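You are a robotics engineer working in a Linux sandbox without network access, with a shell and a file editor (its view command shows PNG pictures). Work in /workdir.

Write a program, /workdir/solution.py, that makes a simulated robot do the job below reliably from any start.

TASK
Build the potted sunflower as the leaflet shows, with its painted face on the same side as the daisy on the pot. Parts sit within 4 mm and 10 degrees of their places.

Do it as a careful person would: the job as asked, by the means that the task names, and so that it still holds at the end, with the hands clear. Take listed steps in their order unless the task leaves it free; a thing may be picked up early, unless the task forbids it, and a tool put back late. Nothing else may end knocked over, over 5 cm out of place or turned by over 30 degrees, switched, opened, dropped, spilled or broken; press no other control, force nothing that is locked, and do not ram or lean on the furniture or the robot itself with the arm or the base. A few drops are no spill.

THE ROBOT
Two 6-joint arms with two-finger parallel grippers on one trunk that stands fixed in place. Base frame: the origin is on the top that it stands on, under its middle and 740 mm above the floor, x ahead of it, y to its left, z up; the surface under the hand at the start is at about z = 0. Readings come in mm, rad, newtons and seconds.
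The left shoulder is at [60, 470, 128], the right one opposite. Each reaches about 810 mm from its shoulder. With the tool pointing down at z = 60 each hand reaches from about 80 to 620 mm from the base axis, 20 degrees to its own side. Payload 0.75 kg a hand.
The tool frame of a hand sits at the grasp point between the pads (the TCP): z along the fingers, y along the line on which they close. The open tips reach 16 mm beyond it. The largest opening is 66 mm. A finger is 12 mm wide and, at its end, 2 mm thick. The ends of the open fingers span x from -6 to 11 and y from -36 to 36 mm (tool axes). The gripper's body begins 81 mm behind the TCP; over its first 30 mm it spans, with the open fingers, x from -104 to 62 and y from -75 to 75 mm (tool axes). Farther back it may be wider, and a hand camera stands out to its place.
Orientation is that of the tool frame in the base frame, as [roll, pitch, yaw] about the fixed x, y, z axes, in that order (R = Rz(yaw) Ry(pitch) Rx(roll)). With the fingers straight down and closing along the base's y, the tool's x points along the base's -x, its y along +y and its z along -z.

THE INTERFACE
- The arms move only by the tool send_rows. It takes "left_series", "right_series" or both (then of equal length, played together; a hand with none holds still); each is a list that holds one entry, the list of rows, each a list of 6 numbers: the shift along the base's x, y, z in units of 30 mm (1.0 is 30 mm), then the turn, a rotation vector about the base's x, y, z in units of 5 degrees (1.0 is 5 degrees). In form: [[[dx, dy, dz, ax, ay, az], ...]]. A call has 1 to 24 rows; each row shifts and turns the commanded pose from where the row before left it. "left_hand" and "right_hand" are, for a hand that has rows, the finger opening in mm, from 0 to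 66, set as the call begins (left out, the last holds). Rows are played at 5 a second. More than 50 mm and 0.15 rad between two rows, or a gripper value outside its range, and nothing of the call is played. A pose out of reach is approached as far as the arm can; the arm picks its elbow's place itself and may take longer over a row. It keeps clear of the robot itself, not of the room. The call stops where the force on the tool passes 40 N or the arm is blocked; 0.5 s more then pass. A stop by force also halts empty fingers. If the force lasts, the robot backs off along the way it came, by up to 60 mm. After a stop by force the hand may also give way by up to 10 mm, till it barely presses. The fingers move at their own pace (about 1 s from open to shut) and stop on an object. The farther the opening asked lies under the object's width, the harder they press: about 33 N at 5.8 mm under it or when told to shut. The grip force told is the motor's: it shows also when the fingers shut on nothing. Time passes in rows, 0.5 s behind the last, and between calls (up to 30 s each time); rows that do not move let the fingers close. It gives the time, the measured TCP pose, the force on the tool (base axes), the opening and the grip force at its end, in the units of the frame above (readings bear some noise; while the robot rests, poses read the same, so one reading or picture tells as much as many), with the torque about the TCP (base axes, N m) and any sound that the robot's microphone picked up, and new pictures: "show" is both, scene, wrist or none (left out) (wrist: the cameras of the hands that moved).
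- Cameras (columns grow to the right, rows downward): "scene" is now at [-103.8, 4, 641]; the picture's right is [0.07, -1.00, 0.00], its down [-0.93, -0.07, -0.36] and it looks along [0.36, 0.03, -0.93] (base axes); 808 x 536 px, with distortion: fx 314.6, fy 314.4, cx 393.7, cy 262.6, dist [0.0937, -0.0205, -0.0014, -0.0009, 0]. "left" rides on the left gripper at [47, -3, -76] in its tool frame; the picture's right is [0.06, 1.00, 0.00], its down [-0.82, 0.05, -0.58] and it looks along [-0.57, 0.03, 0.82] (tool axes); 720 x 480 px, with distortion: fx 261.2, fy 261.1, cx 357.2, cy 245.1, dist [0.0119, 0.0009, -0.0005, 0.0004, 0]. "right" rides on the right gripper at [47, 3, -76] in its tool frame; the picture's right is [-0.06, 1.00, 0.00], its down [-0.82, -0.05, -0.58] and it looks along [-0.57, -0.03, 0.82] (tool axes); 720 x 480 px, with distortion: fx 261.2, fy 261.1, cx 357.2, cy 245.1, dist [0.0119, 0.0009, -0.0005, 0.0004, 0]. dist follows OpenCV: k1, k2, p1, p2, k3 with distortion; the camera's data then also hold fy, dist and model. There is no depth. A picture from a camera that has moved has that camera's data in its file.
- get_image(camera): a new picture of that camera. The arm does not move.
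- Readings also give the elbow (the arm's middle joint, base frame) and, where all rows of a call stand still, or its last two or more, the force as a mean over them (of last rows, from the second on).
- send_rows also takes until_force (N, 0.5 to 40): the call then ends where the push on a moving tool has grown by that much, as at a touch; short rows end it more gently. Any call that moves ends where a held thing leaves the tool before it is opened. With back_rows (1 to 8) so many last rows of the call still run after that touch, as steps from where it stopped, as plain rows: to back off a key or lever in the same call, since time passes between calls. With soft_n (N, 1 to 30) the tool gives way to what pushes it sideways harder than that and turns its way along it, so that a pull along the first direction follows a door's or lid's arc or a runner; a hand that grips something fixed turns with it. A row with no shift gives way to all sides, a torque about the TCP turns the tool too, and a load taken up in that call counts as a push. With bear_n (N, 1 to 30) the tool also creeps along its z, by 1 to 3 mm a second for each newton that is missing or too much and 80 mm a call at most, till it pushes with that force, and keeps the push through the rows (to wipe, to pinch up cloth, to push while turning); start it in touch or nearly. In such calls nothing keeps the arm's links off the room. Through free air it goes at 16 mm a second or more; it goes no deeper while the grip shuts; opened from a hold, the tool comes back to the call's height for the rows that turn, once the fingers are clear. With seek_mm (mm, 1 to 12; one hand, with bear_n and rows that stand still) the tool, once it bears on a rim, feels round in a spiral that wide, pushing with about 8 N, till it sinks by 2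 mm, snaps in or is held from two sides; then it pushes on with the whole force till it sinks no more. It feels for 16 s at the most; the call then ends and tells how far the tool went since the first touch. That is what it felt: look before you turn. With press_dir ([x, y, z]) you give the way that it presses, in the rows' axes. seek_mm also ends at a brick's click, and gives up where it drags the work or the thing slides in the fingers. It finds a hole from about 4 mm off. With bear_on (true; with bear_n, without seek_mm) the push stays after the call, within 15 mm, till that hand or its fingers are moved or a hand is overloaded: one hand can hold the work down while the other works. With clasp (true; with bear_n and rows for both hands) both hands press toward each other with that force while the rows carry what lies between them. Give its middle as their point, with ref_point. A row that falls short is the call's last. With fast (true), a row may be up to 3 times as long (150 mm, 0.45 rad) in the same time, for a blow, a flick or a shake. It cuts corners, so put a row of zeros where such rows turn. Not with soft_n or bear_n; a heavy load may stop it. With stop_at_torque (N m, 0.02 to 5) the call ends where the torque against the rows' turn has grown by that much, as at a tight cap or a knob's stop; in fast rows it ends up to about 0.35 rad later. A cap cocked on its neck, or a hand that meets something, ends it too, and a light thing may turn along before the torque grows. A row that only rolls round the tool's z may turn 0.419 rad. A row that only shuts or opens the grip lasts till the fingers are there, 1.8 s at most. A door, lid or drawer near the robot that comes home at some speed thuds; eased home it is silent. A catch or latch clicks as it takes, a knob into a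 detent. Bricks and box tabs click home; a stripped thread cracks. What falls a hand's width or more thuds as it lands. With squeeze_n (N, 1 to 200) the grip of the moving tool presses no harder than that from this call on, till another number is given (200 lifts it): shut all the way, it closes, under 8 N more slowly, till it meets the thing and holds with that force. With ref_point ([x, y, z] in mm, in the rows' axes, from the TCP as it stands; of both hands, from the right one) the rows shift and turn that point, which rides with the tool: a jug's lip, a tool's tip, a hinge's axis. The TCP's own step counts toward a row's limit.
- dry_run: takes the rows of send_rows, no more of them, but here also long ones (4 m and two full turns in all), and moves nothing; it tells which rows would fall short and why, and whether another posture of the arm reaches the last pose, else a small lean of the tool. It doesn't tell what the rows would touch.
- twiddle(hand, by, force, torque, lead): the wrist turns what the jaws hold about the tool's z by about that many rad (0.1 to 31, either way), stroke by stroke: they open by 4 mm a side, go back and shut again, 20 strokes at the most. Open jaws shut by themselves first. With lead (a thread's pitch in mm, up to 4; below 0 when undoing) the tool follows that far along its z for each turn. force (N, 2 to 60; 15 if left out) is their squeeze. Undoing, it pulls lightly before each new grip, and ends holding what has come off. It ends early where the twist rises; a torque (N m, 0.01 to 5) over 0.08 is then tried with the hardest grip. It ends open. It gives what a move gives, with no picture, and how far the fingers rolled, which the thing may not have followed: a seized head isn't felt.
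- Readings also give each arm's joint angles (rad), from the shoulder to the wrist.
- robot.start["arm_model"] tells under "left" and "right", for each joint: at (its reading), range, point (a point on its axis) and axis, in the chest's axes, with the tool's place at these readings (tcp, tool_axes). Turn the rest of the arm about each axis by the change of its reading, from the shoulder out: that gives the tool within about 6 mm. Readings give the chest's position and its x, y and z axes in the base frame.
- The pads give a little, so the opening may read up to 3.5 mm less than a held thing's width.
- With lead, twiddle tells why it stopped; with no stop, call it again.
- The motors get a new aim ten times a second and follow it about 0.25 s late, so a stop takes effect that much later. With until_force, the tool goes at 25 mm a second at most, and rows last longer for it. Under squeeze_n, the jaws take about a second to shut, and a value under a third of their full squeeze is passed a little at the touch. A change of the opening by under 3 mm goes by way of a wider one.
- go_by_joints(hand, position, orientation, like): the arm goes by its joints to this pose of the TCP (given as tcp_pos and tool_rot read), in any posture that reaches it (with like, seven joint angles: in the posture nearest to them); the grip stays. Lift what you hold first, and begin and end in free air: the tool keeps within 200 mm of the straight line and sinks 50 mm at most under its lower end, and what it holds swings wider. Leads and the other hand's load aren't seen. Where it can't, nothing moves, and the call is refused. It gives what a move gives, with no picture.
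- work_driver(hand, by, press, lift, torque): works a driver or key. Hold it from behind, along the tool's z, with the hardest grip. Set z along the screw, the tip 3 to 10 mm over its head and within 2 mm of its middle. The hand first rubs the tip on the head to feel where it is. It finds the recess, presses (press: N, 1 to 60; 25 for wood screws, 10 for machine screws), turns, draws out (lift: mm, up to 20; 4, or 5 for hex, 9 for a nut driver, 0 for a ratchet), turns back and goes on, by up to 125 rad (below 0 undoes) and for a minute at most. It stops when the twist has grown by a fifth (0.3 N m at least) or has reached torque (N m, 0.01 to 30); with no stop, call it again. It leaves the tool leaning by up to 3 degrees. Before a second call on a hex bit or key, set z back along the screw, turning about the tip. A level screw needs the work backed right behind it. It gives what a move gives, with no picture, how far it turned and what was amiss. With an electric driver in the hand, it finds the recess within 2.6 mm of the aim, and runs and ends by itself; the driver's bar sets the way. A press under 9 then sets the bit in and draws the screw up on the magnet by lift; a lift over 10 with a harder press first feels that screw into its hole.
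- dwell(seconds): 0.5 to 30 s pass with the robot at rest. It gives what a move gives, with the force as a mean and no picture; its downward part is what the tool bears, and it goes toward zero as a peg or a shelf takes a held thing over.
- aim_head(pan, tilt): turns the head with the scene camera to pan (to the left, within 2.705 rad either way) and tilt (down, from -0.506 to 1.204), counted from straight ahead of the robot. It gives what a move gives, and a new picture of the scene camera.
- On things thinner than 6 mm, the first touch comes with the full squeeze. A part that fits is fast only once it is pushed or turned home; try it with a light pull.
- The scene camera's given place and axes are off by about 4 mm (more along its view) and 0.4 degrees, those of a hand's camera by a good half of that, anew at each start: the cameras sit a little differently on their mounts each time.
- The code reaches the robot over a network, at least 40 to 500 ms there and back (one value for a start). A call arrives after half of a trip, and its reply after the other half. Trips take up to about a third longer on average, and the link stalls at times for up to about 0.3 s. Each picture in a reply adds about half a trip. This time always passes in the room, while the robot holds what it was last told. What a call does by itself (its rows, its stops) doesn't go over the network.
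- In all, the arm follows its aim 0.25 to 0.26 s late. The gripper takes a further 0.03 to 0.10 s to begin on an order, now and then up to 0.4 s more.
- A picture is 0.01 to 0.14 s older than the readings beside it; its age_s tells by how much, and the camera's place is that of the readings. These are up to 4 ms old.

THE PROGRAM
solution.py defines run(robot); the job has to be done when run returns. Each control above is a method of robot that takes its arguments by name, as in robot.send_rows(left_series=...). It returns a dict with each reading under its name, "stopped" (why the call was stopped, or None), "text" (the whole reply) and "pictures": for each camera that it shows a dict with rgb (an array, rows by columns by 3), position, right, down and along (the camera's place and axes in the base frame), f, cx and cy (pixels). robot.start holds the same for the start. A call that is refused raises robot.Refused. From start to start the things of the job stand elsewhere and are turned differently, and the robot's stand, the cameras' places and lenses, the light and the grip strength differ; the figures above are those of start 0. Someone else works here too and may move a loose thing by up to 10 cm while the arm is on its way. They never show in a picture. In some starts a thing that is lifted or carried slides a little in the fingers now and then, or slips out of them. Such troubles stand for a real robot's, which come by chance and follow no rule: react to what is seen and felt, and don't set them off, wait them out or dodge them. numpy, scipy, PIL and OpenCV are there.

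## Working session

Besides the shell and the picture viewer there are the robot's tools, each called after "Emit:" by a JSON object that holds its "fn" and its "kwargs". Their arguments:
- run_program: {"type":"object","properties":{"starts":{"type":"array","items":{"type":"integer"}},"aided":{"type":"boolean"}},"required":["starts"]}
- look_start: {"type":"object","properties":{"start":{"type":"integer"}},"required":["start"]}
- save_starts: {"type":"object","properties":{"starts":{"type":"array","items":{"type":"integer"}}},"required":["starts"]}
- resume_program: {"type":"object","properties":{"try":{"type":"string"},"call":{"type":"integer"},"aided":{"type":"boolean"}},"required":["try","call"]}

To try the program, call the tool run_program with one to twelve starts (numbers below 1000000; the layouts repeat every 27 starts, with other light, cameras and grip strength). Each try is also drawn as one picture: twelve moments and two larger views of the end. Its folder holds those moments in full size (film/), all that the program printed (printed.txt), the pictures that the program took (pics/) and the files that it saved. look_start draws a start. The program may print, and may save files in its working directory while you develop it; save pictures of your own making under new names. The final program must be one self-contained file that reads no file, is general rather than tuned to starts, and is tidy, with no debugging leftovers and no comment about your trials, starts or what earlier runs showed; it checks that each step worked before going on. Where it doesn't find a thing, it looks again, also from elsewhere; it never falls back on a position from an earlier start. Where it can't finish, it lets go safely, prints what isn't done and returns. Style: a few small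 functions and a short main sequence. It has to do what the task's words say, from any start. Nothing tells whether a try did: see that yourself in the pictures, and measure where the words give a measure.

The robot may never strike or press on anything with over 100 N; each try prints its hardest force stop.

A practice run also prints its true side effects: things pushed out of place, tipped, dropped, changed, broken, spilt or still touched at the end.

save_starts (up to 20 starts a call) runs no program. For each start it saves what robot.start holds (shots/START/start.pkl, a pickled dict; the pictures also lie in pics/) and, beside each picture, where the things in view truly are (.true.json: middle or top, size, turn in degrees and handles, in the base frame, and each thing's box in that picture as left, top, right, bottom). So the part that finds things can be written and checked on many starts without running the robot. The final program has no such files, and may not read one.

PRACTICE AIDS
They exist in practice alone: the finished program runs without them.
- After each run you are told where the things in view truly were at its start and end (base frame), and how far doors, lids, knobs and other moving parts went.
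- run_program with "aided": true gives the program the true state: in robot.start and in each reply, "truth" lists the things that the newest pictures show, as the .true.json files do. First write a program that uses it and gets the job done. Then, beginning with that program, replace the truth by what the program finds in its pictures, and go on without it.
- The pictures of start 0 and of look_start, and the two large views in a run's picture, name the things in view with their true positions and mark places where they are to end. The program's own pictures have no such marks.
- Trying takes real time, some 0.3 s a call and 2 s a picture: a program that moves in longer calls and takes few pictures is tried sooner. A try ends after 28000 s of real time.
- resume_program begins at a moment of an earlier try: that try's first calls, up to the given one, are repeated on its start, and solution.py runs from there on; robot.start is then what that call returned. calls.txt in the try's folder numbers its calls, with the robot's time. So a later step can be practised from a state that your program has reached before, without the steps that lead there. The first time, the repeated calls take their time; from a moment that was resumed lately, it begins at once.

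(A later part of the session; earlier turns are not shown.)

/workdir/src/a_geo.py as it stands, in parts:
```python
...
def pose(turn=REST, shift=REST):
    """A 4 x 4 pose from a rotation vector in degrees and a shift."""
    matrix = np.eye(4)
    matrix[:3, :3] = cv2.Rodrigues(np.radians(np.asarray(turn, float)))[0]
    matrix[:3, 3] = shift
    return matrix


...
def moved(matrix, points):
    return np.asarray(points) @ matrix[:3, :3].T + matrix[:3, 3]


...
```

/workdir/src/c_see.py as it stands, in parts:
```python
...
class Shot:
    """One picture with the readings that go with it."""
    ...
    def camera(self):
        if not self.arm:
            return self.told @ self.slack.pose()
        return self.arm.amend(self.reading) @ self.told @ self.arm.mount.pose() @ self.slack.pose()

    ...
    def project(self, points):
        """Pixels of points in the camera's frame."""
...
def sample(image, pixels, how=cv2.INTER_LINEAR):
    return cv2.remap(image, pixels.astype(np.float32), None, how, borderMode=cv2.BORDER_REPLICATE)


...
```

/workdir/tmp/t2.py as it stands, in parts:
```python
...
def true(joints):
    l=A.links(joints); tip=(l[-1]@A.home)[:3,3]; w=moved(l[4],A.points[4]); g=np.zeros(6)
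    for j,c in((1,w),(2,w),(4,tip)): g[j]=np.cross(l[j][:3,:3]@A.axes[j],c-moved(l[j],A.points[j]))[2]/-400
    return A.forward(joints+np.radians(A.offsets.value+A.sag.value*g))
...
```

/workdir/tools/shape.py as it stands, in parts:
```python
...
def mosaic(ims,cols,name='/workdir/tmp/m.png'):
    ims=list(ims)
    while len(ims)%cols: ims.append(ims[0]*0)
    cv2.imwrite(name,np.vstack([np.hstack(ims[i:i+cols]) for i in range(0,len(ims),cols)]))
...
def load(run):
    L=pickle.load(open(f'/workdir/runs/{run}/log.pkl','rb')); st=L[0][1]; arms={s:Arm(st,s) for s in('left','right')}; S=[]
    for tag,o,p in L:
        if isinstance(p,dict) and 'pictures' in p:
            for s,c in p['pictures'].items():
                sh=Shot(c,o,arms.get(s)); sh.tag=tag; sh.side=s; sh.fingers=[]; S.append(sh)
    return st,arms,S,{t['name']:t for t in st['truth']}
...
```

```bash
cd /workdir; cat src/a_geo.py src/c_see.py src/d_arm.py
```

```text
"""Builds the potted sunflower: stem into the pot, leaves and clip onto the stem, disc into the clip.

The hands lie some degrees off their readings, so each arm first calibrates itself on the pot. Every
pose then comes from fitting the outlines of simple solids to the pictures. Lengths are in mm.
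"""
import itertools

import cv2
import numpy as np
from numpy.linalg import inv, norm
from scipy.spatial import ConvexHull
from scipy.spatial.transform import Rotation

# ---------------------------------------------------------------- poses and solids

X, Y, Z = np.eye(3)
REST = np.zeros(3)


def pose(turn=REST, shift=REST):
    """A 4 x 4 pose from a rotation vector in degrees and a shift."""
    matrix = np.eye(4)
    matrix[:3, :3] = cv2.Rodrigues(np.radians(np.asarray(turn, float)))[0]
    matrix[:3, 3] = shift
    return matrix


def framed(axes, origin):
    return pose(Rotation.from_matrix(np.transpose(axes)).as_rotvec(degrees=True), origin)


def turn_of(matrix):
    return Rotation.from_matrix(matrix[:3, :3]).as_rotvec(degrees=True)


def gap(goal, now):
    """The turn (degrees) and the shift that lead from one pose to another, in base axes."""
    return np.r_[turn_of(goal @ inv(now)), goal[:3, 3] - now[:3, 3]]


def moved(matrix, points):
    return np.asarray(points) @ matrix[:3, :3].T + matrix[:3, 3]


def lifted(matrix, height):
    return pose(shift=height * Z) @ matrix


def tilt_of(matrix):
    return np.degrees(np.arccos(np.clip(matrix[2, 2], -1, 1)))


def yaw_of(matrix):
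    return np.degrees(np.arctan2(matrix[1, 0] - matrix[0, 1], matrix[0, 0] + matrix[1, 1]))


def block(xs, ys, zs, bevel=0.0):
    """The corners of a box whose edges are cut back by the bevel."""
    corners = np.array(list(itertools.product(xs, ys, zs)), float)
    inward = bevel * np.sign(corners.mean(0) - corners)
    return np.unique(np.vstack([corners + inward * (1 - axis) for axis in np.eye(3)]), axis=0)


def lathe(*rings, sides=40):
    """The corners of a round solid given as (radius, height) pairs."""
    angles = np.arange(sides) * 2 * np.pi / sides
    return np.vstack([np.c_[r * np.cos(angles), r * np.sin(angles), np.full(sides, z)] for r, z in rings])


# ---------------------------------------------------------------- seeing

class Guess:
    """Six unknown numbers, expected to lie within their spread of zero."""

    def __init__(self, spread):
        self.spread, self.value = np.array(spread, float), np.zeros(6)

    def pose(self):
        return pose(self.value[:3], self.value[3:])


def loose(degrees, millimetres):
    return Guess([degrees] * 3 + [millimetres] * 3)


class Thing:
    """A shape with a pose in the base frame or, while an arm holds it, in that arm's tool frame."""

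    def __init__(self, shape, frame, guess=None, arm=None):
        self.shape, self.frame, self.guess, self.arm = shape, frame, guess or loose(0.01, 0.01), arm

    def local(self):
        return self.frame @ self.guess.pose()

    def pose(self, reading=None):
        return self.arm.tool(reading) @ self.local() if self.arm else self.local()


class Shot:
    """One picture with the readings that go with it."""

    def __init__(self, picture, reading, arm=None):
        self.lens, self.reading, self.arm = picture, reading, arm
        self.told = framed([picture["right"], picture["down"], picture["along"]], picture["position"])
        self.slack = loose(0.1, 0.4) if arm else loose(0.4, 4)
        self.rgb = picture["rgb"].astype(np.float32)
        red, green, blue = cv2.split(cv2.GaussianBlur(self.rgb, (0, 0), 0.8))
        self.tints = {
            "green": np.clip(((green - np.maximum(red, blue)) / (green + 25) - 0.05) / 0.15, 0, 1),
            "clay": np.clip(((red - green) / (red + 25) - 0.13) / 0.12, 0, 1),
            "dark": -np.log((red + green + blue) / 3 + 15) / 0.8,
        }

    def camera(self):
        if not self.arm:
            return self.told @ self.slack.pose()
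        return self.arm.amend(self.reading) @ self.told @ self.arm.mount.pose() @ self.slack.pose()

    def relative(self, thing):
        return inv(self.camera()) @ thing.pose(self.reading)

    def project(self, points):
        """Pixels of points in the camera's frame."""
        flat = points[..., :2] / np.maximum(points[..., 2:], 2)
        x, y = flat[..., :1], flat[..., 1:]
        k1, k2, p1, p2, _ = self.lens["dist"]
        r2 = np.minimum(x * x + y * y, 3)
        bent = flat * (1 + k1 * r2 + k2 * r2 * r2 + 2 * (p2 * x + p1 * y) * (r2 < 3)) + r2 * [p2, p1]
        return bent * [self.lens["f"], self.lens["fy"]] + [self.lens["cx"], self.lens["cy"]]

    def ground(self, pixels, height):
        """Where the rays through these pixels cross a level plane."""
        lens = np.array([[self.lens["f"], 0, self.lens["cx"]], [0, self.lens["fy"], self.lens["cy"]], [0, 0, 1]])
        flat = cv2.undistortPoints(np.array(pixels, float).reshape(-1, 1, 2), lens, np.array(self.lens["dist"], float))
        camera = self.camera()
        rays = np.c_[flat[:, 0], np.ones(len(flat))] @ camera[:3, :3].T
        return camera[:3, 3] + rays * (height - camera[2, 3]) / np.minimum(rays[:, 2:], -1e-3)


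def sample(image, pixels, how=cv2.INTER_LINEAR):
    return cv2.remap(image, pixels.astype(np.float32), None, how, borderMode=cv2.BORDER_REPLICATE)


def rim(shot, corners):
    """Those corners of a solid (camera's frame) that make its outline, in their order."""
    corners = corners[corners[:, 2] > 3]
    if len(corners) < 3:
        return corners[:0]
    return corners[cv2.convexHull(np.float32(300 * corners[:, :2] / corners[:, 2:]), returnPoints=False)[:, 0]]


def layers(shot, things):
    """A picture of which layer is uppermost at each pixel."""
    image = np.zeros(shot.rgb.shape[:2], np.uint8)
    solids = [(layer, moved(seen, corners)) for thing in things for seen in [shot.relative(thing)]
              for layer, _, corners in thing.shape]
    for layer, corners in sorted(solids, key=lambda solid: solid[0]):
        ring = rim(shot, corners)
        if len(ring):
            cv2.fillConvexPoly(image, np.int32(shot.project(ring) * 8), layer, shift=3)
    image[:2] = image[-2:] = image[:, :2] = image[:, -2:] = 255
    return image


def outline(shot, thing, mask, spacing=2.5):
    """Yields for each solid its tint and the points, pixels and outward normals of its visible outline."""
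    seen = shot.relative(thing)
    for layer, tint, corners in thing.shape:
        ring = rim(shot, moved(seen, corners))
        if not tint or len(ring) < 3:
            continue
        ring = np.vstack([ring, ring[:1]])
        steps = np.diff(shot.project(ring), axis=0)
        lengths = norm(steps, axis=1) + 1e-9
        ends = np.cumsum(lengths)
        along = np.arange(spacing / 2, ends[-1], max(spacing, ends[-1] / 250))
        if len(along) < 3:
            continue
        side = np.searchsorted(ends, along)
        back = ((ends[side] - along) / lengths[side])[:, None]
        points = back * ring[side] + (1 - back) * ring[side + 1]
        pixels, normals = shot.project(points), steps[side, ::-1] * [1, -1] / lengths[side, None]
        near = sample(mask, pixels[:, None] + normals[:, None] * [[-1], [1.8], [3]], cv2.INTER_NEAREST)
        free = (near[:, 0] <= layer) & (near[:, 1:] < layer).all(1)
        if free.any():
            yield tint, points[free], pixels[free], normals[free]


def find_edges(shot, tint, pixels, normals, reach):
    """How far along each normal the tint ends, and whether such an edge is there at all."""
    steps = np.arange(-reach - 1.5, reach + 2)
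    profile = sample(shot.tints[tint], pixels[:, None] + normals[:, None] * steps[:, None])
    drops = profile[:, :-3] - profile[:, 3:]
    places = steps[:-3] + 1.5
    best = np.argmax(np.minimum(drops, 1.2) * np.exp(-0.5 * (places / reach) ** 2), axis=1)
    offsets, fine = places[best], np.arange(-2, 2.1, 0.5)
    for _ in range(2):
        colours = sample(shot.rgb, pixels[:, None] + normals[:, None] * (offsets[:, None] + fine)[..., None])
        change = ((colours[:, 2:] - colours[:, :-2]) ** 2).sum(2) ** 2 + 1e-6
        offsets = offsets + change @ fine[1:-1] / change.sum(1)
    return offsets, drops[np.arange(len(best)), best] > 0.3


def measure(shot, thing, mask, reach):
    """The outline's misfit in pixels, its slope by a small motion in the camera's frame, and what was found."""
    found = [(points, normals, *find_edges(shot, tint, pixels, normals, reach))
             for tint, points, pixels, normals in outline(shot, thing, mask)]
    if not found:
        return np.zeros(0), np.zeros((0, 6)), np.zeros(0, bool)
    points, normals, offsets, there = map(np.concatenate, zip(*found))
    slope = np.c_[normals, -(normals * points[:, :2]).sum(1) / points[:, 2]] * shot.lens["f"] / points[:, 2:]
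    return offsets, np.c_[np.cross(points, slope), slope], there


def leverage(shot, thing, guesses):
    """How the thing moves in the camera's frame with each unknown number."""
    before, result = inv(shot.relative(thing)), np.zeros((6, 6 * len(guesses)))
    used = [shot.slack, thing.guess] + [g for arm in (shot.arm, thing.arm) if arm for g in (arm.offsets, arm.mount)]
    for index, guess in enumerate(guesses):
        for axis in range(6 * (guess in used)):
            guess.value[axis] += 1e-4
            step = shot.relative(thing) @ before
            guess.value[axis] -= 1e-4
            result[:, 6 * index + axis] = np.r_[step[2, 1], step[0, 2], step[1, 0], step[:3, 3]] / 1e-4
    return result


def fit(sights, guesses, others=(), reaches=(6, 4, 3, 2, 2)):
    """Adjusts the guesses till each (shot, thing) pair's outline lies on the edges in the picture.

    Returns for each pair how many outline points are in view and how many of them lie on an edge.
    """
    shots = list(dict.fromkeys(shot for shot, _ in sights))
    things = list(dict.fromkeys([thing for _, thing in sights] + list(others)))
    guesses = list(guesses) + [shot.slack for shot in shots]
    spread = np.concatenate([guess.spread for guess in guesses] + [np.full(len(sights), 0.3)])
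    for reach in reaches:
        masks = {shot: layers(shot, things + shot.fingers) for shot in shots}
        rows, misfits, counts = [], [], []
        for (shot, thing), swell in zip(sights, np.eye(len(sights))):
            offsets, slopes, there = measure(shot, thing, masks[shot], reach)
            rows.append(np.c_[slopes[there] @ leverage(shot, thing, guesses), np.tile(swell, (there.sum(), 1))])
            misfits.append(offsets[there])
            counts.append((len(offsets), np.sum(there & (abs(offsets) < 1.2))))
        rows, misfits = np.vstack(rows), np.concatenate(misfits)
        values = np.concatenate([guess.value for guess in guesses] + [np.zeros(len(sights))])
        step = np.zeros(len(values))
        for scale in np.geomspace(reach, max(0.5, reach / 8), 5):
            weighted = rows.T / (1 + ((misfits - rows @ step) / scale) ** 2) ** 2 / max(0.6, scale / 2) ** 2
            step = np.linalg.solve(weighted @ rows + np.diag(spread ** -2.0), weighted @ misfits - values / spread ** 2)
        for guess, change in zip(guesses, step[:6 * len(guesses)].reshape(-1, 6)):
            guess.value += change
    return np.array(counts)


def slide(shot, thing, others=(), reach=40):
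    """Slides the outline over the picture; returns the best match (0 to 1) and its shift in pixels."""
    grid = np.arange(-reach, reach + 1, 2.0)
    shifts = np.stack(np.meshgrid(grid, grid), -1).reshape(-1, 2)
    score, count = np.zeros(len(shifts)), 0
    for tint, _, pixels, normals in outline(shot, thing, layers(shot, [thing, *others]), spacing=4):
        inside, outside = (sample(shot.tints[tint], (pixels + side * normals)[:, None] + shifts) for side in (-2, 2.5))
        score += np.clip(inside - outside, -0.3, 1).sum(0)
        count += len(pixels)
    best = np.argmax(score - 1e-3 * norm(shifts, axis=1))
    return score[best] / max(count, 10), shifts[best]


# ---------------------------------------------------------------- the arms

class Arm:
    """One arm: its kinematics, the errors of its readings and its motions."""
    JOINTS = [0, 1, 3, 4, 5, 6]

    def __init__(self, start, side):
        model, chest = start["arm_model"][side], np.array(start["chest position"])
        self.side = side
        self.zero, self.limits, axes, points = (np.array(model[key])[self.JOINTS] for key in ("at", "range", "axis", "point"))
        self.axes, self.points = axes / norm(axes, axis=1)[:, None], points + chest
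        self.home = framed(model["tool_axes"], model["tcp"] + chest)
        self.offsets, self.mount = Guess([1.2, 1.2, 1.2, 3, 3, 3]), loose(0.3, 2.5)

    def links(self, joints):
        """How each link has moved from where the arm model gives it."""
        result = [np.eye(4)]
        for axis, point, angle in zip(self.axes, self.points, np.degrees(joints - self.zero)):
            step = pose(axis * angle)
            step[:3, 3] = point - step[:3, :3] @ point
            result.append(result[-1] @ step)
        return np.array(result[1:])

    def forward(self, joints):
        return self.links(joints)[-1] @ self.home

    def true(self, joints):
        return self.forward(joints + np.radians(self.offsets.value))

    def joints(self, reading):
        return np.array(reading[self.side + "_joint angles"])[self.JOINTS]

    def told(self, reading):
        turn = Rotation.from_euler("xyz", reading[self.side + "_tool_rot"]).as_rotvec(degrees=True)
        return pose(turn, reading[self.side + "_tcp_pos"])

    def amend(self, reading):
        joints = self.joints(reading)
        return self.true(joints) @ inv(self.forward(joints))

    def tool(self, reading):
        return self.amend(reading) @ self.told(reading)
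```

```bash
cd /workdir; cat tools/shape.py dev/kin.py dev/base.py; cat tmp/cal.py
```

```text
"""dev helpers: overlay + shape parameter fitting"""
import pickle,sys,os
os.environ.setdefault('OMP_NUM_THREADS','1')
src=''.join(open('/workdir/src/'+f).read() for f in sorted(os.listdir('/workdir/src')) if f.endswith('.py'))
exec(compile(src,'src','exec'))
np.set_printoptions(precision=2,suppress=True,linewidth=200)
def overlay(shot,things,others=(),box=None,sc=3,size=420,label=''):
    mask=layers(shot,list(things)+list(others)+shot.fingers); pts=[]
    for t in things:
        for tint,p,px,n in outline(shot,t,mask):
            o,th=find_edges(shot,tint,px,n,2); pts+=list(zip(px,th&(abs(o)<1.2)))
    if box is None:
        a=np.array([p for p,_ in pts]) if pts else np.array([[0,0],[720,480]]); c=(a.min(0)+a.max(0))/2; r=(a.max(0)-a.min(0)).max()/2+12; box=(c[0]-r,c[1]-r,2*r)
    sc=size/box[2]; M=np.array([[sc,0,-box[0]*sc],[0,sc,-box[1]*sc]])
    im=cv2.warpAffine(np.ascontiguousarray(shot.lens['rgb'][...,::-1]),M,(size,size),flags=cv2.INTER_CUBIC)
    for p,ok in pts: cv2.circle(im,tuple(np.int32((M[:,:2]@p+M[:,2])*8)),9,(255,0,0) if ok else (0,0,255),-1,cv2.LINE_AA,3)
    cv2.putText(im,label,(3,14),0,.45,(255,0,255),1)
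    return im
def mosaic(ims,cols,name='/workdir/tmp/m.png'):
    ims=list(ims)
    while len(ims)%cols: ims.append(ims[0]*0)
    cv2.imwrite(name,np.vstack([np.hstack(ims[i:i+cols]) for i in range(0,len(ims),cols)]))
def shapefit(sights,guesses,makers,p0,others=(),iters=6,sig=3.0,reach=3,swell=0.002):
    """makers: {thing: f(p)->shape}. Joint Gauss-Newton on poses + shape parameters."""
    p=np.array(p0,float); shots=list(dict.fromkeys(s for s,_ in sights)); things=list(dict.fromkeys([t for _,t in sights]+list(others)))
    guesses=list(guesses)+[s.slack for s in shots]; spread=np.concatenate([g.spread for g in guesses]+[np.broadcast_to(sig,len(p)),[swell]])
    for it in range(iters):
        for t,f in makers.items(): t.shape=f(p)
        rows=[];mis=[]; masks={s:layers(s,things+s.fingers) for s in shots}
        for s,t in sights:
            lev=leverage(s,t,guesses); seen=s.relative(t); full=t.shape
            var=[makers[t](p+0.05*e) for e in np.eye(len(p))] if t in makers else None
            for k in range(len(full)):
                t.shape=[full[k]]
                for tint,pt,px,n in outline(s,t,masks[s]):
                    o,th=find_edges(s,tint,px,n,reach); sl=np.c_[n,-(n*pt[:,:2]).sum(1)/pt[:,2]]*s.lens['f']/pt[:,2:]
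                    def sup(c):
                        r=s.project(rim(s,moved(seen,c))); e=np.roll(r,-1,0)-r; ok=norm(e,axis=1)>1e-6; nn=(e[:,::-1]*[1,-1])[ok]/norm(e[ok],axis=1)[:,None]
                        return -((px[:,None]-r[ok])*nn).sum(2).max(1)
                    D=np.array([(sup(v[k][2])-sup(full[k][2]))/0.05 for v in var]).T if var else np.zeros((len(o),len(p)))
                    rows.append(np.c_[np.c_[np.cross(pt,sl),sl]@lev,D,np.ones(len(o))][th]); mis.append(o[th])
            t.shape=full
        rows=np.vstack(rows);mis=np.concatenate(mis); val=np.concatenate([g.value for g in guesses]+[p-p0,[0]]); step=val*0
        for scale in np.geomspace(reach,0.7,5):
            w=rows.T/(1+((mis-rows@step)/scale)**2)**2/.36; step=np.linalg.solve(w@rows+np.diag(spread**-2.),w@mis-val/spread**2)
        for g,c in zip(guesses,step[:6*len(guesses)].reshape(-1,6)): g.value+=c
        p+=step[6*len(guesses):-1]
    for t,f in makers.items(): t.shape=f(p)
    print('p',p,'swell',step[-1].round(2),'med px',np.median(abs(mis-rows@step)).round(3),'n',len(mis))
    return p
def load(run):
    L=pickle.load(open(f'/workdir/runs/{run}/log.pkl','rb')); st=L[0][1]; arms={s:Arm(st,s) for s in('left','right')}; S=[]
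    for tag,o,p in L:
        if isinstance(p,dict) and 'pictures' in p:
            for s,c in p['pictures'].items():
                sh=Shot(c,o,arms.get(s)); sh.tag=tag; sh.side=s; sh.fingers=[]; S.append(sh)
    return st,arms,S,{t['name']:t for t in st['truth']}
def fingers0(sh):
    if not sh.arm: return []
    w=sh.reading[sh.side+'_grip_width']; out=[]
    f=np.array([[-.95,-.2,15.5],[8.94,-.2,15.5],[-.95,1.7,15.5],[8.94,1.7,15.5],[-27.1,7.15,-54.2],[26,7.15,-54.2],[-27.1,32.5,-54.2],[22.4,32.5,-54.2]])
    return [Thing([(8,'dark',f*[1,s,1]),(9,None,block((-27,33),(s*6,s*30),(-75,-55)))],pose(shift=(0,s*w/2,0)),arm=sh.arm) for s in(-1,1)]
def aim(sh,thing,reach=50):
    sc,d=slide(sh,thing,sh.fingers,reach); c=sh.relative(thing)[:3,3]; a=c/c[2]; b=a+np.r_[d/sh.lens['f'],0]
    sh.slack.value[:3]+=np.degrees(np.cross(b/norm(b),a/norm(a))); return sc
import numpy as np
from scipy.spatial.transform import Rotation as Rot
def T_(R,p):
    T=np.eye(4); T[:3,:3]=R; T[:3,3]=p; return T
class Kin:
    def __init__(s,start,side):
        m=start['arm_model'][side]; s.J=[0,1,3,4,5,6]
        c=np.array(start['chest position'])
        s.at=np.array(m['at'])[s.J]; s.rng=np.array(m['range'])[s.J]
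        s.pt=np.array(m['point'])[s.J]+c; s.ax=np.array(m['axis'])[s.J]; s.ax/=np.linalg.norm(s.ax,axis=1)[:,None]
        s.T0=T_(Rot.from_matrix(np.array(m['tool_axes']).T).as_matrix(),np.array(m['tcp'])+c)
    def fk(s,q,jac=False):
        T=np.eye(4); A=[];P=[]
        for a,p,d in zip(s.ax,s.pt,q-s.at):
            A.append(T[:3,:3]@a); P.append(T[:3,:3]@p+T[:3,3])
            R=Rot.from_rotvec(a*d).as_matrix(); T=T@T_(R,p-R@p)
        T=T@s.T0
        if jac:
            A=np.array(A); return T,np.vstack([np.cross(A,T[:3,3]-np.array(P)).T,A.T])
        return T
    def ik(s,T,q):
        q=q.copy()
        for i in range(30):
            F,J=s.fk(q,True); e=np.r_[T[:3,3]-F[:3,3],Rot.from_matrix(T[:3,:3]@F[:3,:3].T).as_rotvec()]
            d=np.linalg.lstsq(J,e,rcond=None)[0]; q+=d*min(1,0.3/ (np.abs(d).max()+1e-12))
            if np.abs(d).max()<1e-6: break
        return q
import pickle, json
import numpy as np, cv2
from scipy.spatial.transform import Rotation as Rot
np.set_printoptions(precision=2, suppress=True, linewidth=200)
LOG=[]
def down(yaw, lean=0.0):
    """tool down; camera looks toward heading yaw (deg); lean>0 swings the fingers toward the heading"""
    return Rot.from_euler('z',yaw,degrees=True)*Rot.from_euler('y',180-lean,degrees=True)
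class Arm:
    def __init__(s,robot,side):
        s.robot,s.side=robot,side; s.take(robot.start); s.cp,s.cr=s.p.copy(),s.r
    def take(s,o):
        s.o=o; s.p=np.array(o[s.side+'_tcp_pos']); s.r=Rot.from_euler('xyz',o[s.side+'_tool_rot'])
    def go(s,p,r=None,step=25,turn=6,hand=None,tag='',**kw):
        r=s.cr if r is None else r
        d=np.array(p,float)-s.cp; w=(r*s.cr.inv()).as_rotvec(degrees=True)
        n=max(1,int(np.ceil(max(np.linalg.norm(d)/step,np.linalg.norm(w)/turn))))
        rows=[list(d/n/30)+list(w/n/5)]*n+[[0]*6]*2
        while rows:
            a={s.side+'_series':[rows[:24]]}
            if hand is not None:a[s.side+'_hand']=hand
            rows=rows[24:]
            o=s.robot.send_rows(**a,**kw)
        s.cp,s.cr=np.array(p,float),r; s.take(o)
        LOG.append(("go",o,(s.cp,s.cr.as_matrix())))
        if o["stopped"] or np.linalg.norm(s.p-s.cp)>14: print(tag,s.side,'cmd',s.cp,'err',s.p-s.cp,'rot',(s.r*r.inv()).as_rotvec(degrees=True),'F',o[s.side+'_force'],'q',o[s.side+'_joint angles'],o['stopped'])
        return o
    def snap(s,tag,cam=None):
        o=s.robot.get_image(camera=cam or s.side); LOG.append((tag,s.o,o)); return o
def dump():
    pickle.dump(LOG,open('log.pkl','wb'))
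exec(open('tools/shape.py').read())
st,arms,S,T=load('006_start13')
_,_,S2,_=load('005_start13')
for s in S2: s.arm=arms.get(s.side)
S=[s for s in S+S2 if s.arm]
for s in S: s.fingers=fingers0(s)
for a in arms.values():
    ss=[s for s in S if s.tag=='finger' and s.arm is a][:1]
    fit([(s,f) for s in ss for f in s.fingers],[a.mount],reaches=(24,16,10,6,4,2)); print(a.mount.value)
    a.mount0=a.mount.value.copy()
def pot(p): return [(1,'clay',lathe((p[11],p[1]),(p[0],p[2]),(p[0]-1.3,p[2]+1.5),sides=48)),(1,'clay',lathe((p[3]-1,0),(p[3],1.5),(p[4],58))),(2,'dark',block((-p[5],p[5]),(-p[5],p[5]),(p[6],p[6])))]
def stem(p): return [(3,'green',block((-p[7],p[7]),(-p[7],p[7]),(28,150))),(3,'green',lathe((p[8],p[9]),(p[8],p[10]),sides=24))]
p0=np.array([53.5,56,72,39,49,5.5,70.5, 5,11,61,64,51.5])
def place(n,z): return pose(T[n]['yaw']*Z,T[n]['centre'][:2]+[z])
P=Thing(pot(p0),place('daisy pot',0),Guess([.01,.01,1,.4,.4,.01])); St=Thing(stem(p0),place('square stem',11),Guess([.3,.3,1,.4,.4,.3]))
G=[a.offsets for a in arms.values()]+[a.mount for a in arms.values()]+[P.guess,St.guess]
sights=[]; fs=[(s,f) for s in S if s.tag=='finger' and s.reading[s.side+'_grip_width']>60 for f in s.fingers][:4]
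for s in [s for s in S if s.tag in('pot','cal','stem','disc')]:
    sc=aim(s,P)
    if sc>.4 and sum(len(x[1]) for x in outline(s,P,layers(s,[P]+s.fingers)))>60:
        sights.append((s,P))
        if sum(x[0].arm is s.arm for x in sights)<7: fit(sights[-6:]+fs,G,reaches=(6,4,3))
        else: fit(sights[-1:],[],reaches=(3,)) if 0 else None
    else: s.slack.value[:]=0
c=fit(sights+fs,G,reaches=(6,4,3,2))
for s in [s for s in S if s.tag in('pot','cal','stem') and s.side=='right']:
    if sum(len(x[1]) for x in outline(s,St,layers(s,[St]+s.fingers)))>30: sights.append((s,St))
p=shapefit(sights+fs,G,{P:pot,St:stem},p0,iters=8,reach=4,swell=.3,sig=np.array([1,1,1,1,1,1,1,1,.2,1,1,1]))
for g in G: print(g.value)
pickle.dump([(S.index(s),s.slack.value) for s,t in sights],open('tmp/sl.pkl','wb'))
print('slack',np.std([s.slack.value for s,_ in sights],0))
pickle.dump({a.side:(a.offsets.value,a.mount.value) for a in arms.values()},open('tmp/cal13.pkl','wb'))
mosaic([overlay(s,[t],[St]) for s,t in sights if (s.tag=='stem' or s.tag=='pot' and t is P)][:17:2],5)
```

```bash
cd /workdir; cat tmp/t2.py; cat dev/e3.py; python -c "
import pickle,json
s=pickle.load(open('shots/0/start.pkl','rb'))
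print(s.keys()); print(json.dumps(s['arm_model'],indent=0).replace('\n',' ')); print(s['text'][:1500])
"; cat shots/0/pics/*scene*.true.json | tr -d ' \n'; ls shots/0/pics
```

```text
exec(open('tools/shape.py').read())
st,arms,S,T=load('006_start13')
_,_,S2,_=load('005_start13')
for s in S2: s.arm=arms.get(s.side)
S=[s for s in S+S2 if s.arm]
for k,(o,m) in pickle.load(open('tmp/cal13.pkl','rb')).items(): arms[k].offsets.value[:]=o; arms[k].mount.value[:]=m
for s in S: s.fingers=fingers0(s)
def place(n,z): return pose(T[n]['yaw']*Z,T[n]['centre'][:2]+[z])
def pot(p): return [(1,'clay',lathe((p[11],p[1]),(p[0],p[2]),(p[0]-1.3,p[2]+1.5),sides=48)),(1,'clay',lathe((p[3]-1,0),(p[3],1.5),(p[4],58))),(2,'dark',block((-p[5],p[5]),(-p[5],p[5]),(p[6],p[6])))]
def stem(p): return [(3,'green',block((-p[7],p[7]),(-p[7],p[7]),(28,150))),(3,'green',lathe((p[8],p[9]),(p[8],p[10]),sides=24))]
U=np.array([0,.05,.13,.25,.4,.55,.7,.85,1])
def leaf(p):
    r,h,x1,z0,z1,th,hw=p[:7]; w=p[7:16]
    b=np.array([[11+(x1-11)*u-d*.39,s*k,z0+(z1-z0)*u+d*.92] for u,k in zip(U,w) for s in(-1,1) for d in(-th/2,th/2)])
    return [(3,'green',lathe((r-1.2,0),(r,1.2),(r,h-1.2),(r-1.2,h),sides=24)),(3,'green',b),(3,'green',b*[-1,1,1]),(4,'dark',block((-hw,hw),(-hw,hw),(h,h)))]
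def clip(p):
    r,h,a,t,z0,z1,s,bv=p
    return [(3,'green',lathe((r-1.2,0),(r,1.2),(r,h-1.2),(r-1.2,h),sides=24)),(3,'green',block((-a,a),(s,t),(z0,z1),bv)),(3,'green',block((-a,a),(-t,-s),(z0,z1),bv))]
pl=np.array([12,20,66.5,8,30,2.5,5.5,2.5,7,11,13.5,14.5,13,10,6,1]); pc=np.array([13,22,20,7,21,41,1.2,1.])
Lf=Thing(leaf(pl),place('leaf pair',9),Guess([.01,.01,1,.4,.4,.3])); C=Thing(clip(pc),place('disc clip',0),Guess([.01,.01,1,.4,.4,.3]))
SL=[(s,Lf) for s in S if s.tag=='leaf']; SC=[(s,C) for s in S if s.tag=='clip']
Lf.guess.spread[3:]=3;C.guess.spread[3:]=4
fit(SL,[Lf.guess],reaches=(8,6,4,3)); fit(SC,[C.guess],reaches=(10,6,4,3)); print(Lf.guess.value,C.guess.value)
pl=shapefit(SL,[Lf.guess],{Lf:leaf},pl,sig=1.,reach=4,swell=.1); pc=shapefit(SC,[C.guess],{C:clip},pc,sig=np.array([1,2,1,1,2,.05,.1,.3]),reach=4,swell=.1); print(Lf.guess.value,C.guess.value)
p0=np.array([53.36,58.88,75.09,38.61,49.22,5.58,72.11,4.97,11.05,61.98,63.68,51.69])
P=Thing(pot(p0),place('daisy pot',0),Guess([.01,.01,1,.4,.4,.01])); St=Thing(stem(p0),place('square stem',11),Guess([.3,.3,1,3,3,3]))
sights=[]
for i,v in dict(pickle.load(open('tmp/sl.pkl','rb'))).items():
    s=S[i]; s.slack.value[:]=v
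    if s.side=='right':
        for t in (P,St):
            if sum(len(x[1]) for x in outline(s,t,layers(s,[t]+s.fingers)))>30: sights.append((s,t))
A=arms['right']; A.sag=Guess([.001,1,1,.001,1,.001])
def true(joints):
    l=A.links(joints); tip=(l[-1]@A.home)[:3,3]; w=moved(l[4],A.points[4]); g=np.zeros(6)
    for j,c in((1,w),(2,w),(4,tip)): g[j]=np.cross(l[j][:3,:3]@A.axes[j],c-moved(l[j],A.points[j]))[2]/-400
    return A.forward(joints+np.radians(A.offsets.value+A.sag.value*g))
A.true=true
src=open('src/c_see.py').read(); exec(src[src.index('def leverage'):src.index('def fit')].replace('arm.mount)','arm.mount,A.sag)'))
fs=[(s,f) for s in S if s.tag=='finger' and s.side=='right' for f in s.fingers][:2]
for G in([],[A.sag]):
    G=G+[A.offsets,A.mount,P.guess,St.guess,Lf.guess,C.guess]
    p=shapefit(sights+fs+SL+SC,G,{P:pot,St:stem},p0,iters=4,reach=3,swell=.1,sig=np.array([1,2,2,1,1,1,2,1,.2,1,1,1]))
    for g in G: print(g.value)
    print('slack',np.std([s.slack.value for s,_ in sights+SL+SC],0))
mosaic([overlay(s,[t],size=380) for s,t in SL[1:6]+SC[1:]],5)
def run(robot):
    L,R=Arm(robot,'left'),Arm(robot,'right')
    T={t['name']:np.array(t['centre']) for t in robot.start['truth']}
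    LOG.append(('start',robot.start,None))
    L.go([300,420,200],down(0)); R.go([330,-400,200],down(0))
    for w in (66,45,26,10,0,66):
        for A in (L,R):
            A.go(A.cp,hand=w); A.go(A.cp); A.snap('finger')
    L.go([220,380,270],down(0))
    def ring(A,c,views,tag,safe):
        for yaw,lean,dist,side in views:
            r=down(yaw,lean); p=c-r.apply([-.22,side,.975])*dist-r.apply([47,0,-76])
            k=Kin(robot.start,A.side); Tt=T_(r.as_matrix(),p); qq=k.ik(Tt,np.array(A.o[A.side+'_joint angles'])[k.J])
            low=min((p+r.apply(v))[2] for v in ([62,75,-81],[62,-75,-81],[-104,75,-81],[0,0,16]))
            if np.abs(k.fk(qq)-Tt).max()>1e-3 or qq[2]<0.3 or qq[2]>2.9 or qq[4]>2.15 or qq[4]<0.3 or abs(qq[5])>2.95 or low<30: print('skip',tag,yaw,lean); continue
            A.go([A.cp[0],A.cp[1],max(safe,A.cp[2])]); A.go([p[0],p[1],max(safe,p[2])],r); A.go(p,r); A.snap(tag)
        A.go([A.cp[0],A.cp[1],safe+30])
    ring(R,T['disc clip'],[(0,0,125,0),(60,0,125,0),(120,10,125,0),(80,40,125,0),(40,55,125,0),(10,50,125,0),(-30,40,125,0),(-50,10,125,0)],'clip',110)
    ring(R,T['leaf pair'],[(0,0,150,0),(90,0,140,0),(150,10,150,0),(90,35,130,0),(45,30,140,0),(-30,10,150,0),(120,30,140,0)],'leaf',210)
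    ring(R,T['square stem']+[0,0,20],[(90,50,150,0),(60,40,160,0),(120,50,150,0),(100,20,190,0),(0,0,190,0)],'stem',220)
    ring(R,T['daisy pot'],[(90,10,250,0),(130,20,230,0),(50,10,240,0),(90,0,160,0),(120,0,170,0)],'pot',220)
    R.go([200,-250,280],down(90))
    ring(L,T['sunflower disc'],[(-90,0,200,0),(-130,30,200,0),(-30,30,200,0),(-60,20,200,0),(-170,0,220,0)],'disc',220)
    ring(L,T['daisy pot'],[(-90,10,250,0),(-120,20,230,0),(-50,10,240,0),(-90,0,160,0)],'pot',220)
    L.go([200,200,260],down(-90,70))
    for yaw in (90,0,180):
        R.go([200,-60,230],down(yaw)); L.snap('hand'); L.snap('hand','scene'); LOG.append(('other',R.o,None))
    dump()
dict_keys(['stopped', 'text', 't', 'left_tcp_pos', 'left_tool_rot', 'left_force', 'left_moment', 'left_grip_width', 'left_finger_force', 'left_joint angles', 'left_elbow', 'right_tcp_pos', 'right_tool_rot', 'right_force', 'right_moment', 'right_grip_width', 'right_finger_force', 'right_joint angles', 'right_elbow', 'chest position', 'chest axes', 'head pan, tilt', 'pictures', 'arm_model'])
{ "left": { "at": [ 0.9608, 0.6463, 0.0, 0.55013, 0.0007, 1.96908, 0.95278 ], "range": [ [ -3.05433, 3.05433 ], [ -1.81514, 1.22173 ], [ 0.0, 0.0 ], [ 0.03491, 3.10669 ], [ -3.05433, 3.05433 ], [ -1.8326, 2.19911 ], [ -3.05433, 3.05433 ] ], "point": [ [ 60.0, 470.0, -48.0 ], [ 60.0, 470.0, 0.0 ], [ 60.0, 470.0, 0.0 ], [ 190.7, 282.9, 203.7 ], [ 297.4, 130.4, 276.8 ], [ 350.7, 54.1, 313.4 ], [ 349.2, 56.1, 208.7 ] ], "axis": [ [ 0.0, 0.0, -1.0 ], [ 0.8197, 0.5728, 0.0 ], [ 0.0, 0.0, 0.0 ], [ 0.8197, 0.5728, 0.0 ], [ -0.5332, 0.7629, -0.3657 ], [ 0.8198, 0.5726, -0.0007 ], [ 0.0143, -0.0193, 0.9997 ] ], "slides": [ false, false, false, false, false, false, false ], "tcp": [ 347.9, 57.9, 113.7 ], "tool_axes": [ [ -0.9999, 0.0073, 0.0136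 ], [ 0.0076, 0.9998, 0.0191 ], [ -0.0135, 0.0192, -0.9997 ] ] }, "right": { "at": [ 0.26128, 0.09425, 0.0, 1.3994, -0.00087, 1.66836, 0.25813 ], "range": [ [ -3.05433, 3.05433 ], [ -1.81514, 1.22173 ], [ 0.0, 0.0 ], [ 0.03491, 3.10669 ], [ -3.05433, 3.05433 ], [ -1.8326, 2.19911 ], [ -3.05433, 3.05433 ] ], "point": [ [ 60.0, -470.0, -48.0 ], [ 60.0, -470.0, 0.0 ], [ 60.0, -470.0, 0.0 ], [ 144.6, -447.4, 293.1 ], [ 337.2, -395.9, 308.5 ], [ 433.5, -370.1, 316.2 ], [ 431.5, -370.8, 211.5 ] ], "axis": [ [ 0.0, 0.0, 1.0 ], [ -0.2583, 0.9661, 0.0 ], [ 0.0, 0.0, 0.0 ], [ -0.2583, 0.9661, 0.0 ], [ 0.9632, 0.2576, 0.0771 ], [ -0.2583, 0.9661, -0.0009 ], [ -0.0194, -0.0062, -0.9998 ] ], "slides": [ false, false, false, false, false, false, false ], "tcp": [ 429.7, -371.3, 116.5 ], "tool_axes": [ [ -0.9998, -0.0023, 0.0186 ], [ -0.0024, 1.0, -0.0061 ], [ -0.0186, -0.0062, -0.9998 ] ] } }
t: 0.0
left_tcp_pos: [348.1, 57.8, 241.7]
left_tool_rot: [3.122, -0.014, 3.134]
left_force: [-0.1, -0.1, 0.8]
left_moment: [0.05, 0.04, 0.01]
left_grip_width: 66.0
left_finger_force: 0.1
left_joint angles: [0.962, 0.646, 0.0, 0.55, 0.0, 1.969, 0.953]
left_elbow: [192.6, 283.5, 331.3]
right_tcp_pos: [429.8, -371.4, 244.4]
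right_tool_rot: [-3.135, -0.019, -3.14]
right_force: [-0.5, 0.0, 0.1]
right_moment: [0.0, 0.01, 0.01]
right_grip_width: 66.2
right_finger_force: 0.1
right_joint angles: [0.262, 0.094, 0.0, 1.4, -0.002, 1.669, 0.258]
right_elbow: [146.0, -447.0, 419.2]
chest position: [0.0, -0.0, 128.0]
chest axes: [[1.0, 0.0, 0.0], [0.0, 1.0, 0.0], [0.0, 0.0, 1.0]]
head pan, tilt: [0.072, 1.201]
{"time_s":0.0,"things":[{"name":"daisypot","centre":[147.0,35.0,36.0],"size":[107.0,107.0,72.0],"yaw":-111.0,"tilt":0,"foot_top_z":[0.0,72.0],"box":[362,222,417,277]},{"name":"squarestem","centre":[198.0,-115.0,86.0],"size":[22.0,22.0,150.0],"yaw":-90.0,"tilt":0,"foot_top_z":[11.0,161.0],"box":[460,203,480,238]},{"name":"leafpair","centre":[263.0,-324.0,16.0],"size":[134.0,29.0,31.0],"yaw":-53.0,"tilt":0,"foot_top_z":[0.0,31.0],"box":[536,201,585,234]},{"name":"discclip","centre":[3.0,-158.0,21.0],"size":[40.0,26.0,41.0],"yaw":25.0,"tilt":0,"foot_top_z":[0.0,41.0],"box":[475,320,496,344]},{"name":"sunflowerdisc","centre":[163.0,242.0,70.0],"size":[120.0,120.0,1.0],"yaw":-67.0,"tilt":93,"foot_top_z":[10.0,130.0],"box":[254,215,318,246]},{"name":"sunflowerleaflet","centre":[383.0,70.0,133.0],"size":[420.0,193.0,265.0],"yaw":-83.0,"tilt":0,"foot_top_z":[0.0,265.0],"box":[260,32,504,205]},{"name":"sunflowerdischolder","centre":[165.0,243.0,16.0],"size":[130.0,70.0,32.0],"yaw":-67.0,"tilt":0,"foot_top_z":[0.0,32.0],"box":[260,217,330,267]},{"name":"flowerpartsboard","centre":[148.0,-170.0,20.0],"size":[200.0,190.0,39.0],"yaw":-90.0,"tilt":0,"foot_top_z":[0.0,39.0],"box":[437,222,539,313]}]}000_left.json
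000_left.png
000_left.true.json
000_right.json
000_right.png
000_right.true.json
000_scene.json
000_scene.png
000_scene.true.json
```

View /workdir/start0/pics/000_scene.png

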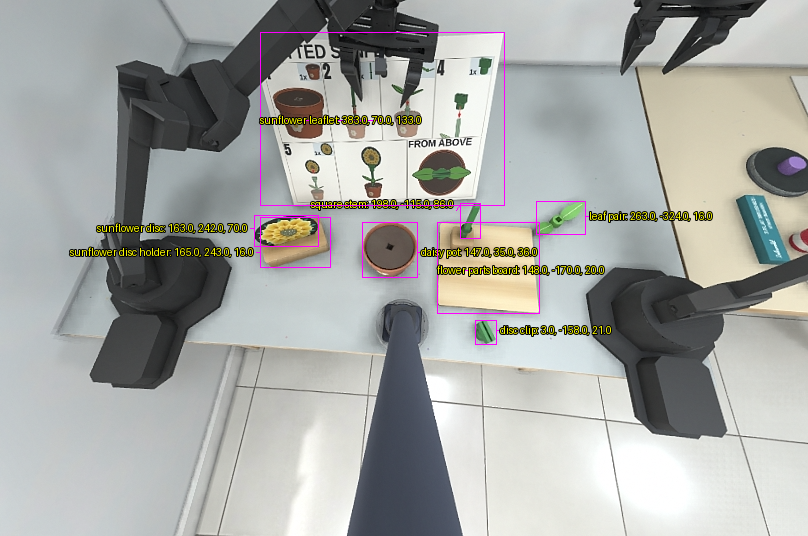

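View /workdir/tmp/m.png

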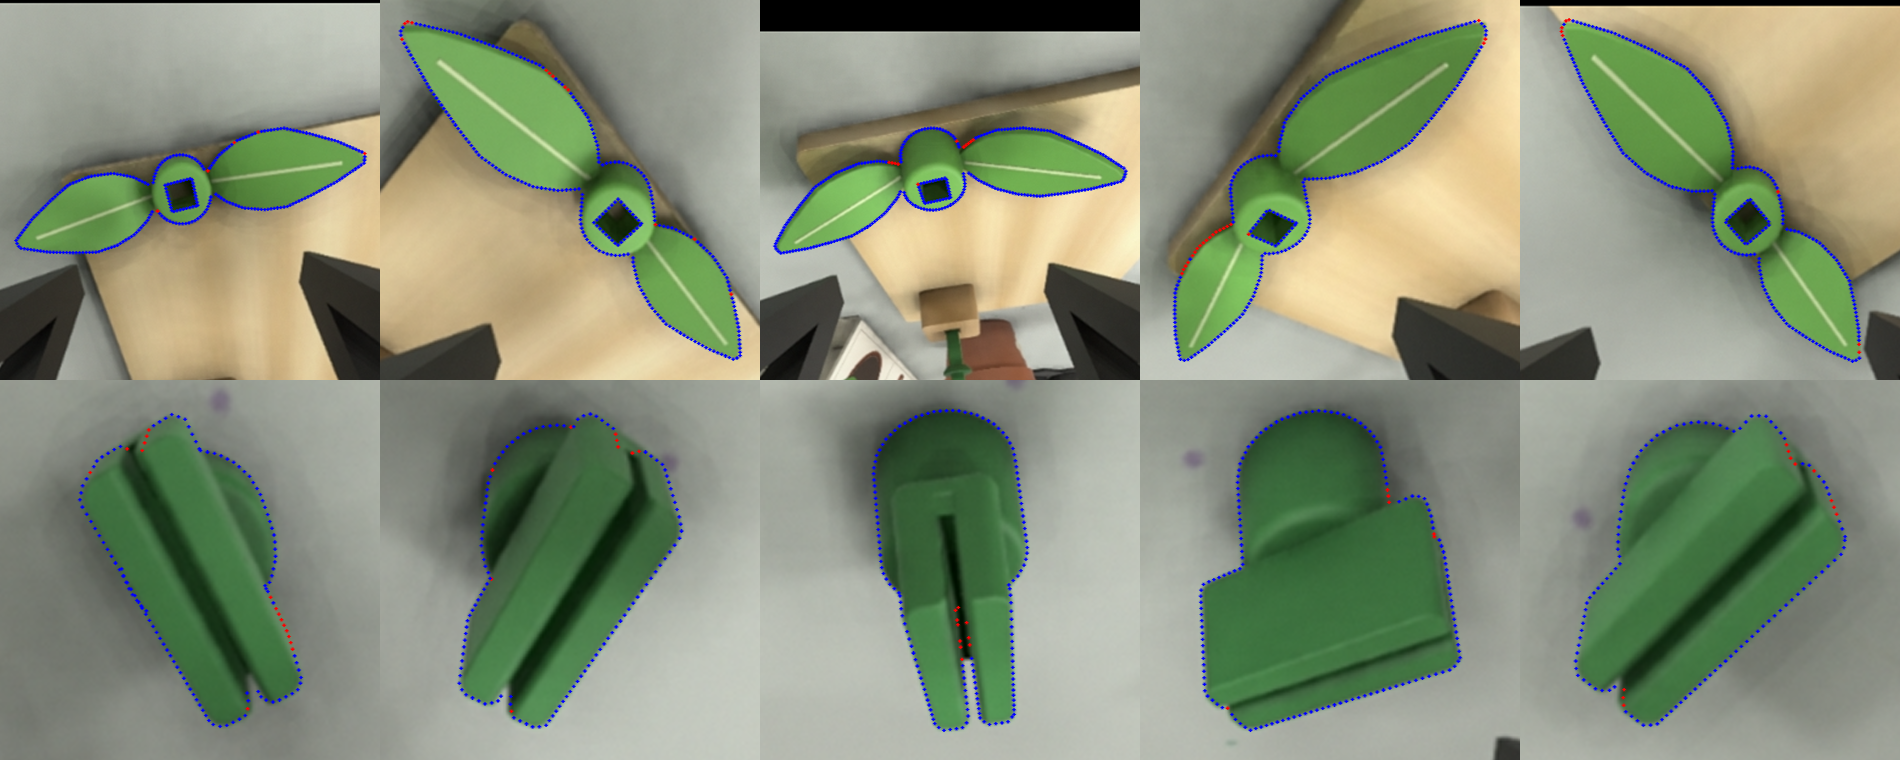

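```bash
cd /workdir; cat > tmp/t3.py <<'E'
exec(open('tools/shape.py').read())
import json
def start(n):
    st=pickle.load(open(f'shots/{n}/start.pkl','rb')); T={t['name']:t for t in json.load(open(f'shots/{n}/pics/000_scene.true.json'))['things']}
    sh=Shot(st['pictures']['scene'],st); sh.fingers=[]; return st,sh,T
ims=[]
for n in (3,5,9,14,20,22):
    st,sh,T=start(n); t=T['sunflower leaflet']; F=pose(t['yaw']*Z,t['centre'][:2]+[0])
    u,v=np.meshgrid(np.arange(-230,230,.75),np.arange(310,-20,-.75)); d=np.array([0,96.5,265])/norm([96.5,265])
    P=u[...,None]*X+v[...,None]*d+[0,-96.5,0]
    px=sh.project(moved(inv(sh.camera())@F,P)); im=np.uint8(sample(sh.rgb,px))[...,::-1].copy()
    for a in range(-200,201,50): cv2.line(im,(int((a+230)/.75),0),(int((a+230)/.75),8),(0,0,255)); cv2.putText(im,str(a),(int((a+230)/.75)-10,20),0,.35,(0,0,255))
    for a in range(0,301,50): cv2.line(im,(0,int((310-a)/.75)),(8,int((310-a)/.75)),(0,0,255)); cv2.putText(im,str(a),(10,int((310-a)/.75)+4),0,.35,(0,0,255))
    ims.append(im); print(sh.camera()[:3,3],st['head pan, tilt'])
mosaic(ims,3)
E
python tmp/t3.py
```

```text
[-89.5  12.1 655.1] [0.169, 0.981]
[-99.7  18.3 646.5] [0.295, 1.108]
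[-104.2    8.1  641. ] [0.145, 1.201]
[-103.2   12.3  642.4] [0.215, 1.176]Traceback (most recent call last):
  File "/workdir/tmp/t3.py", line 8, in <module>
    st,sh,T=start(n); t=T['sunflower leaflet']; F=pose(t['yaw']*Z,t['centre'][:2]+[0])
                        ~^^^^^^^^^^^^^^^^^^^^^
KeyError: 'sunflower leaflet'
```

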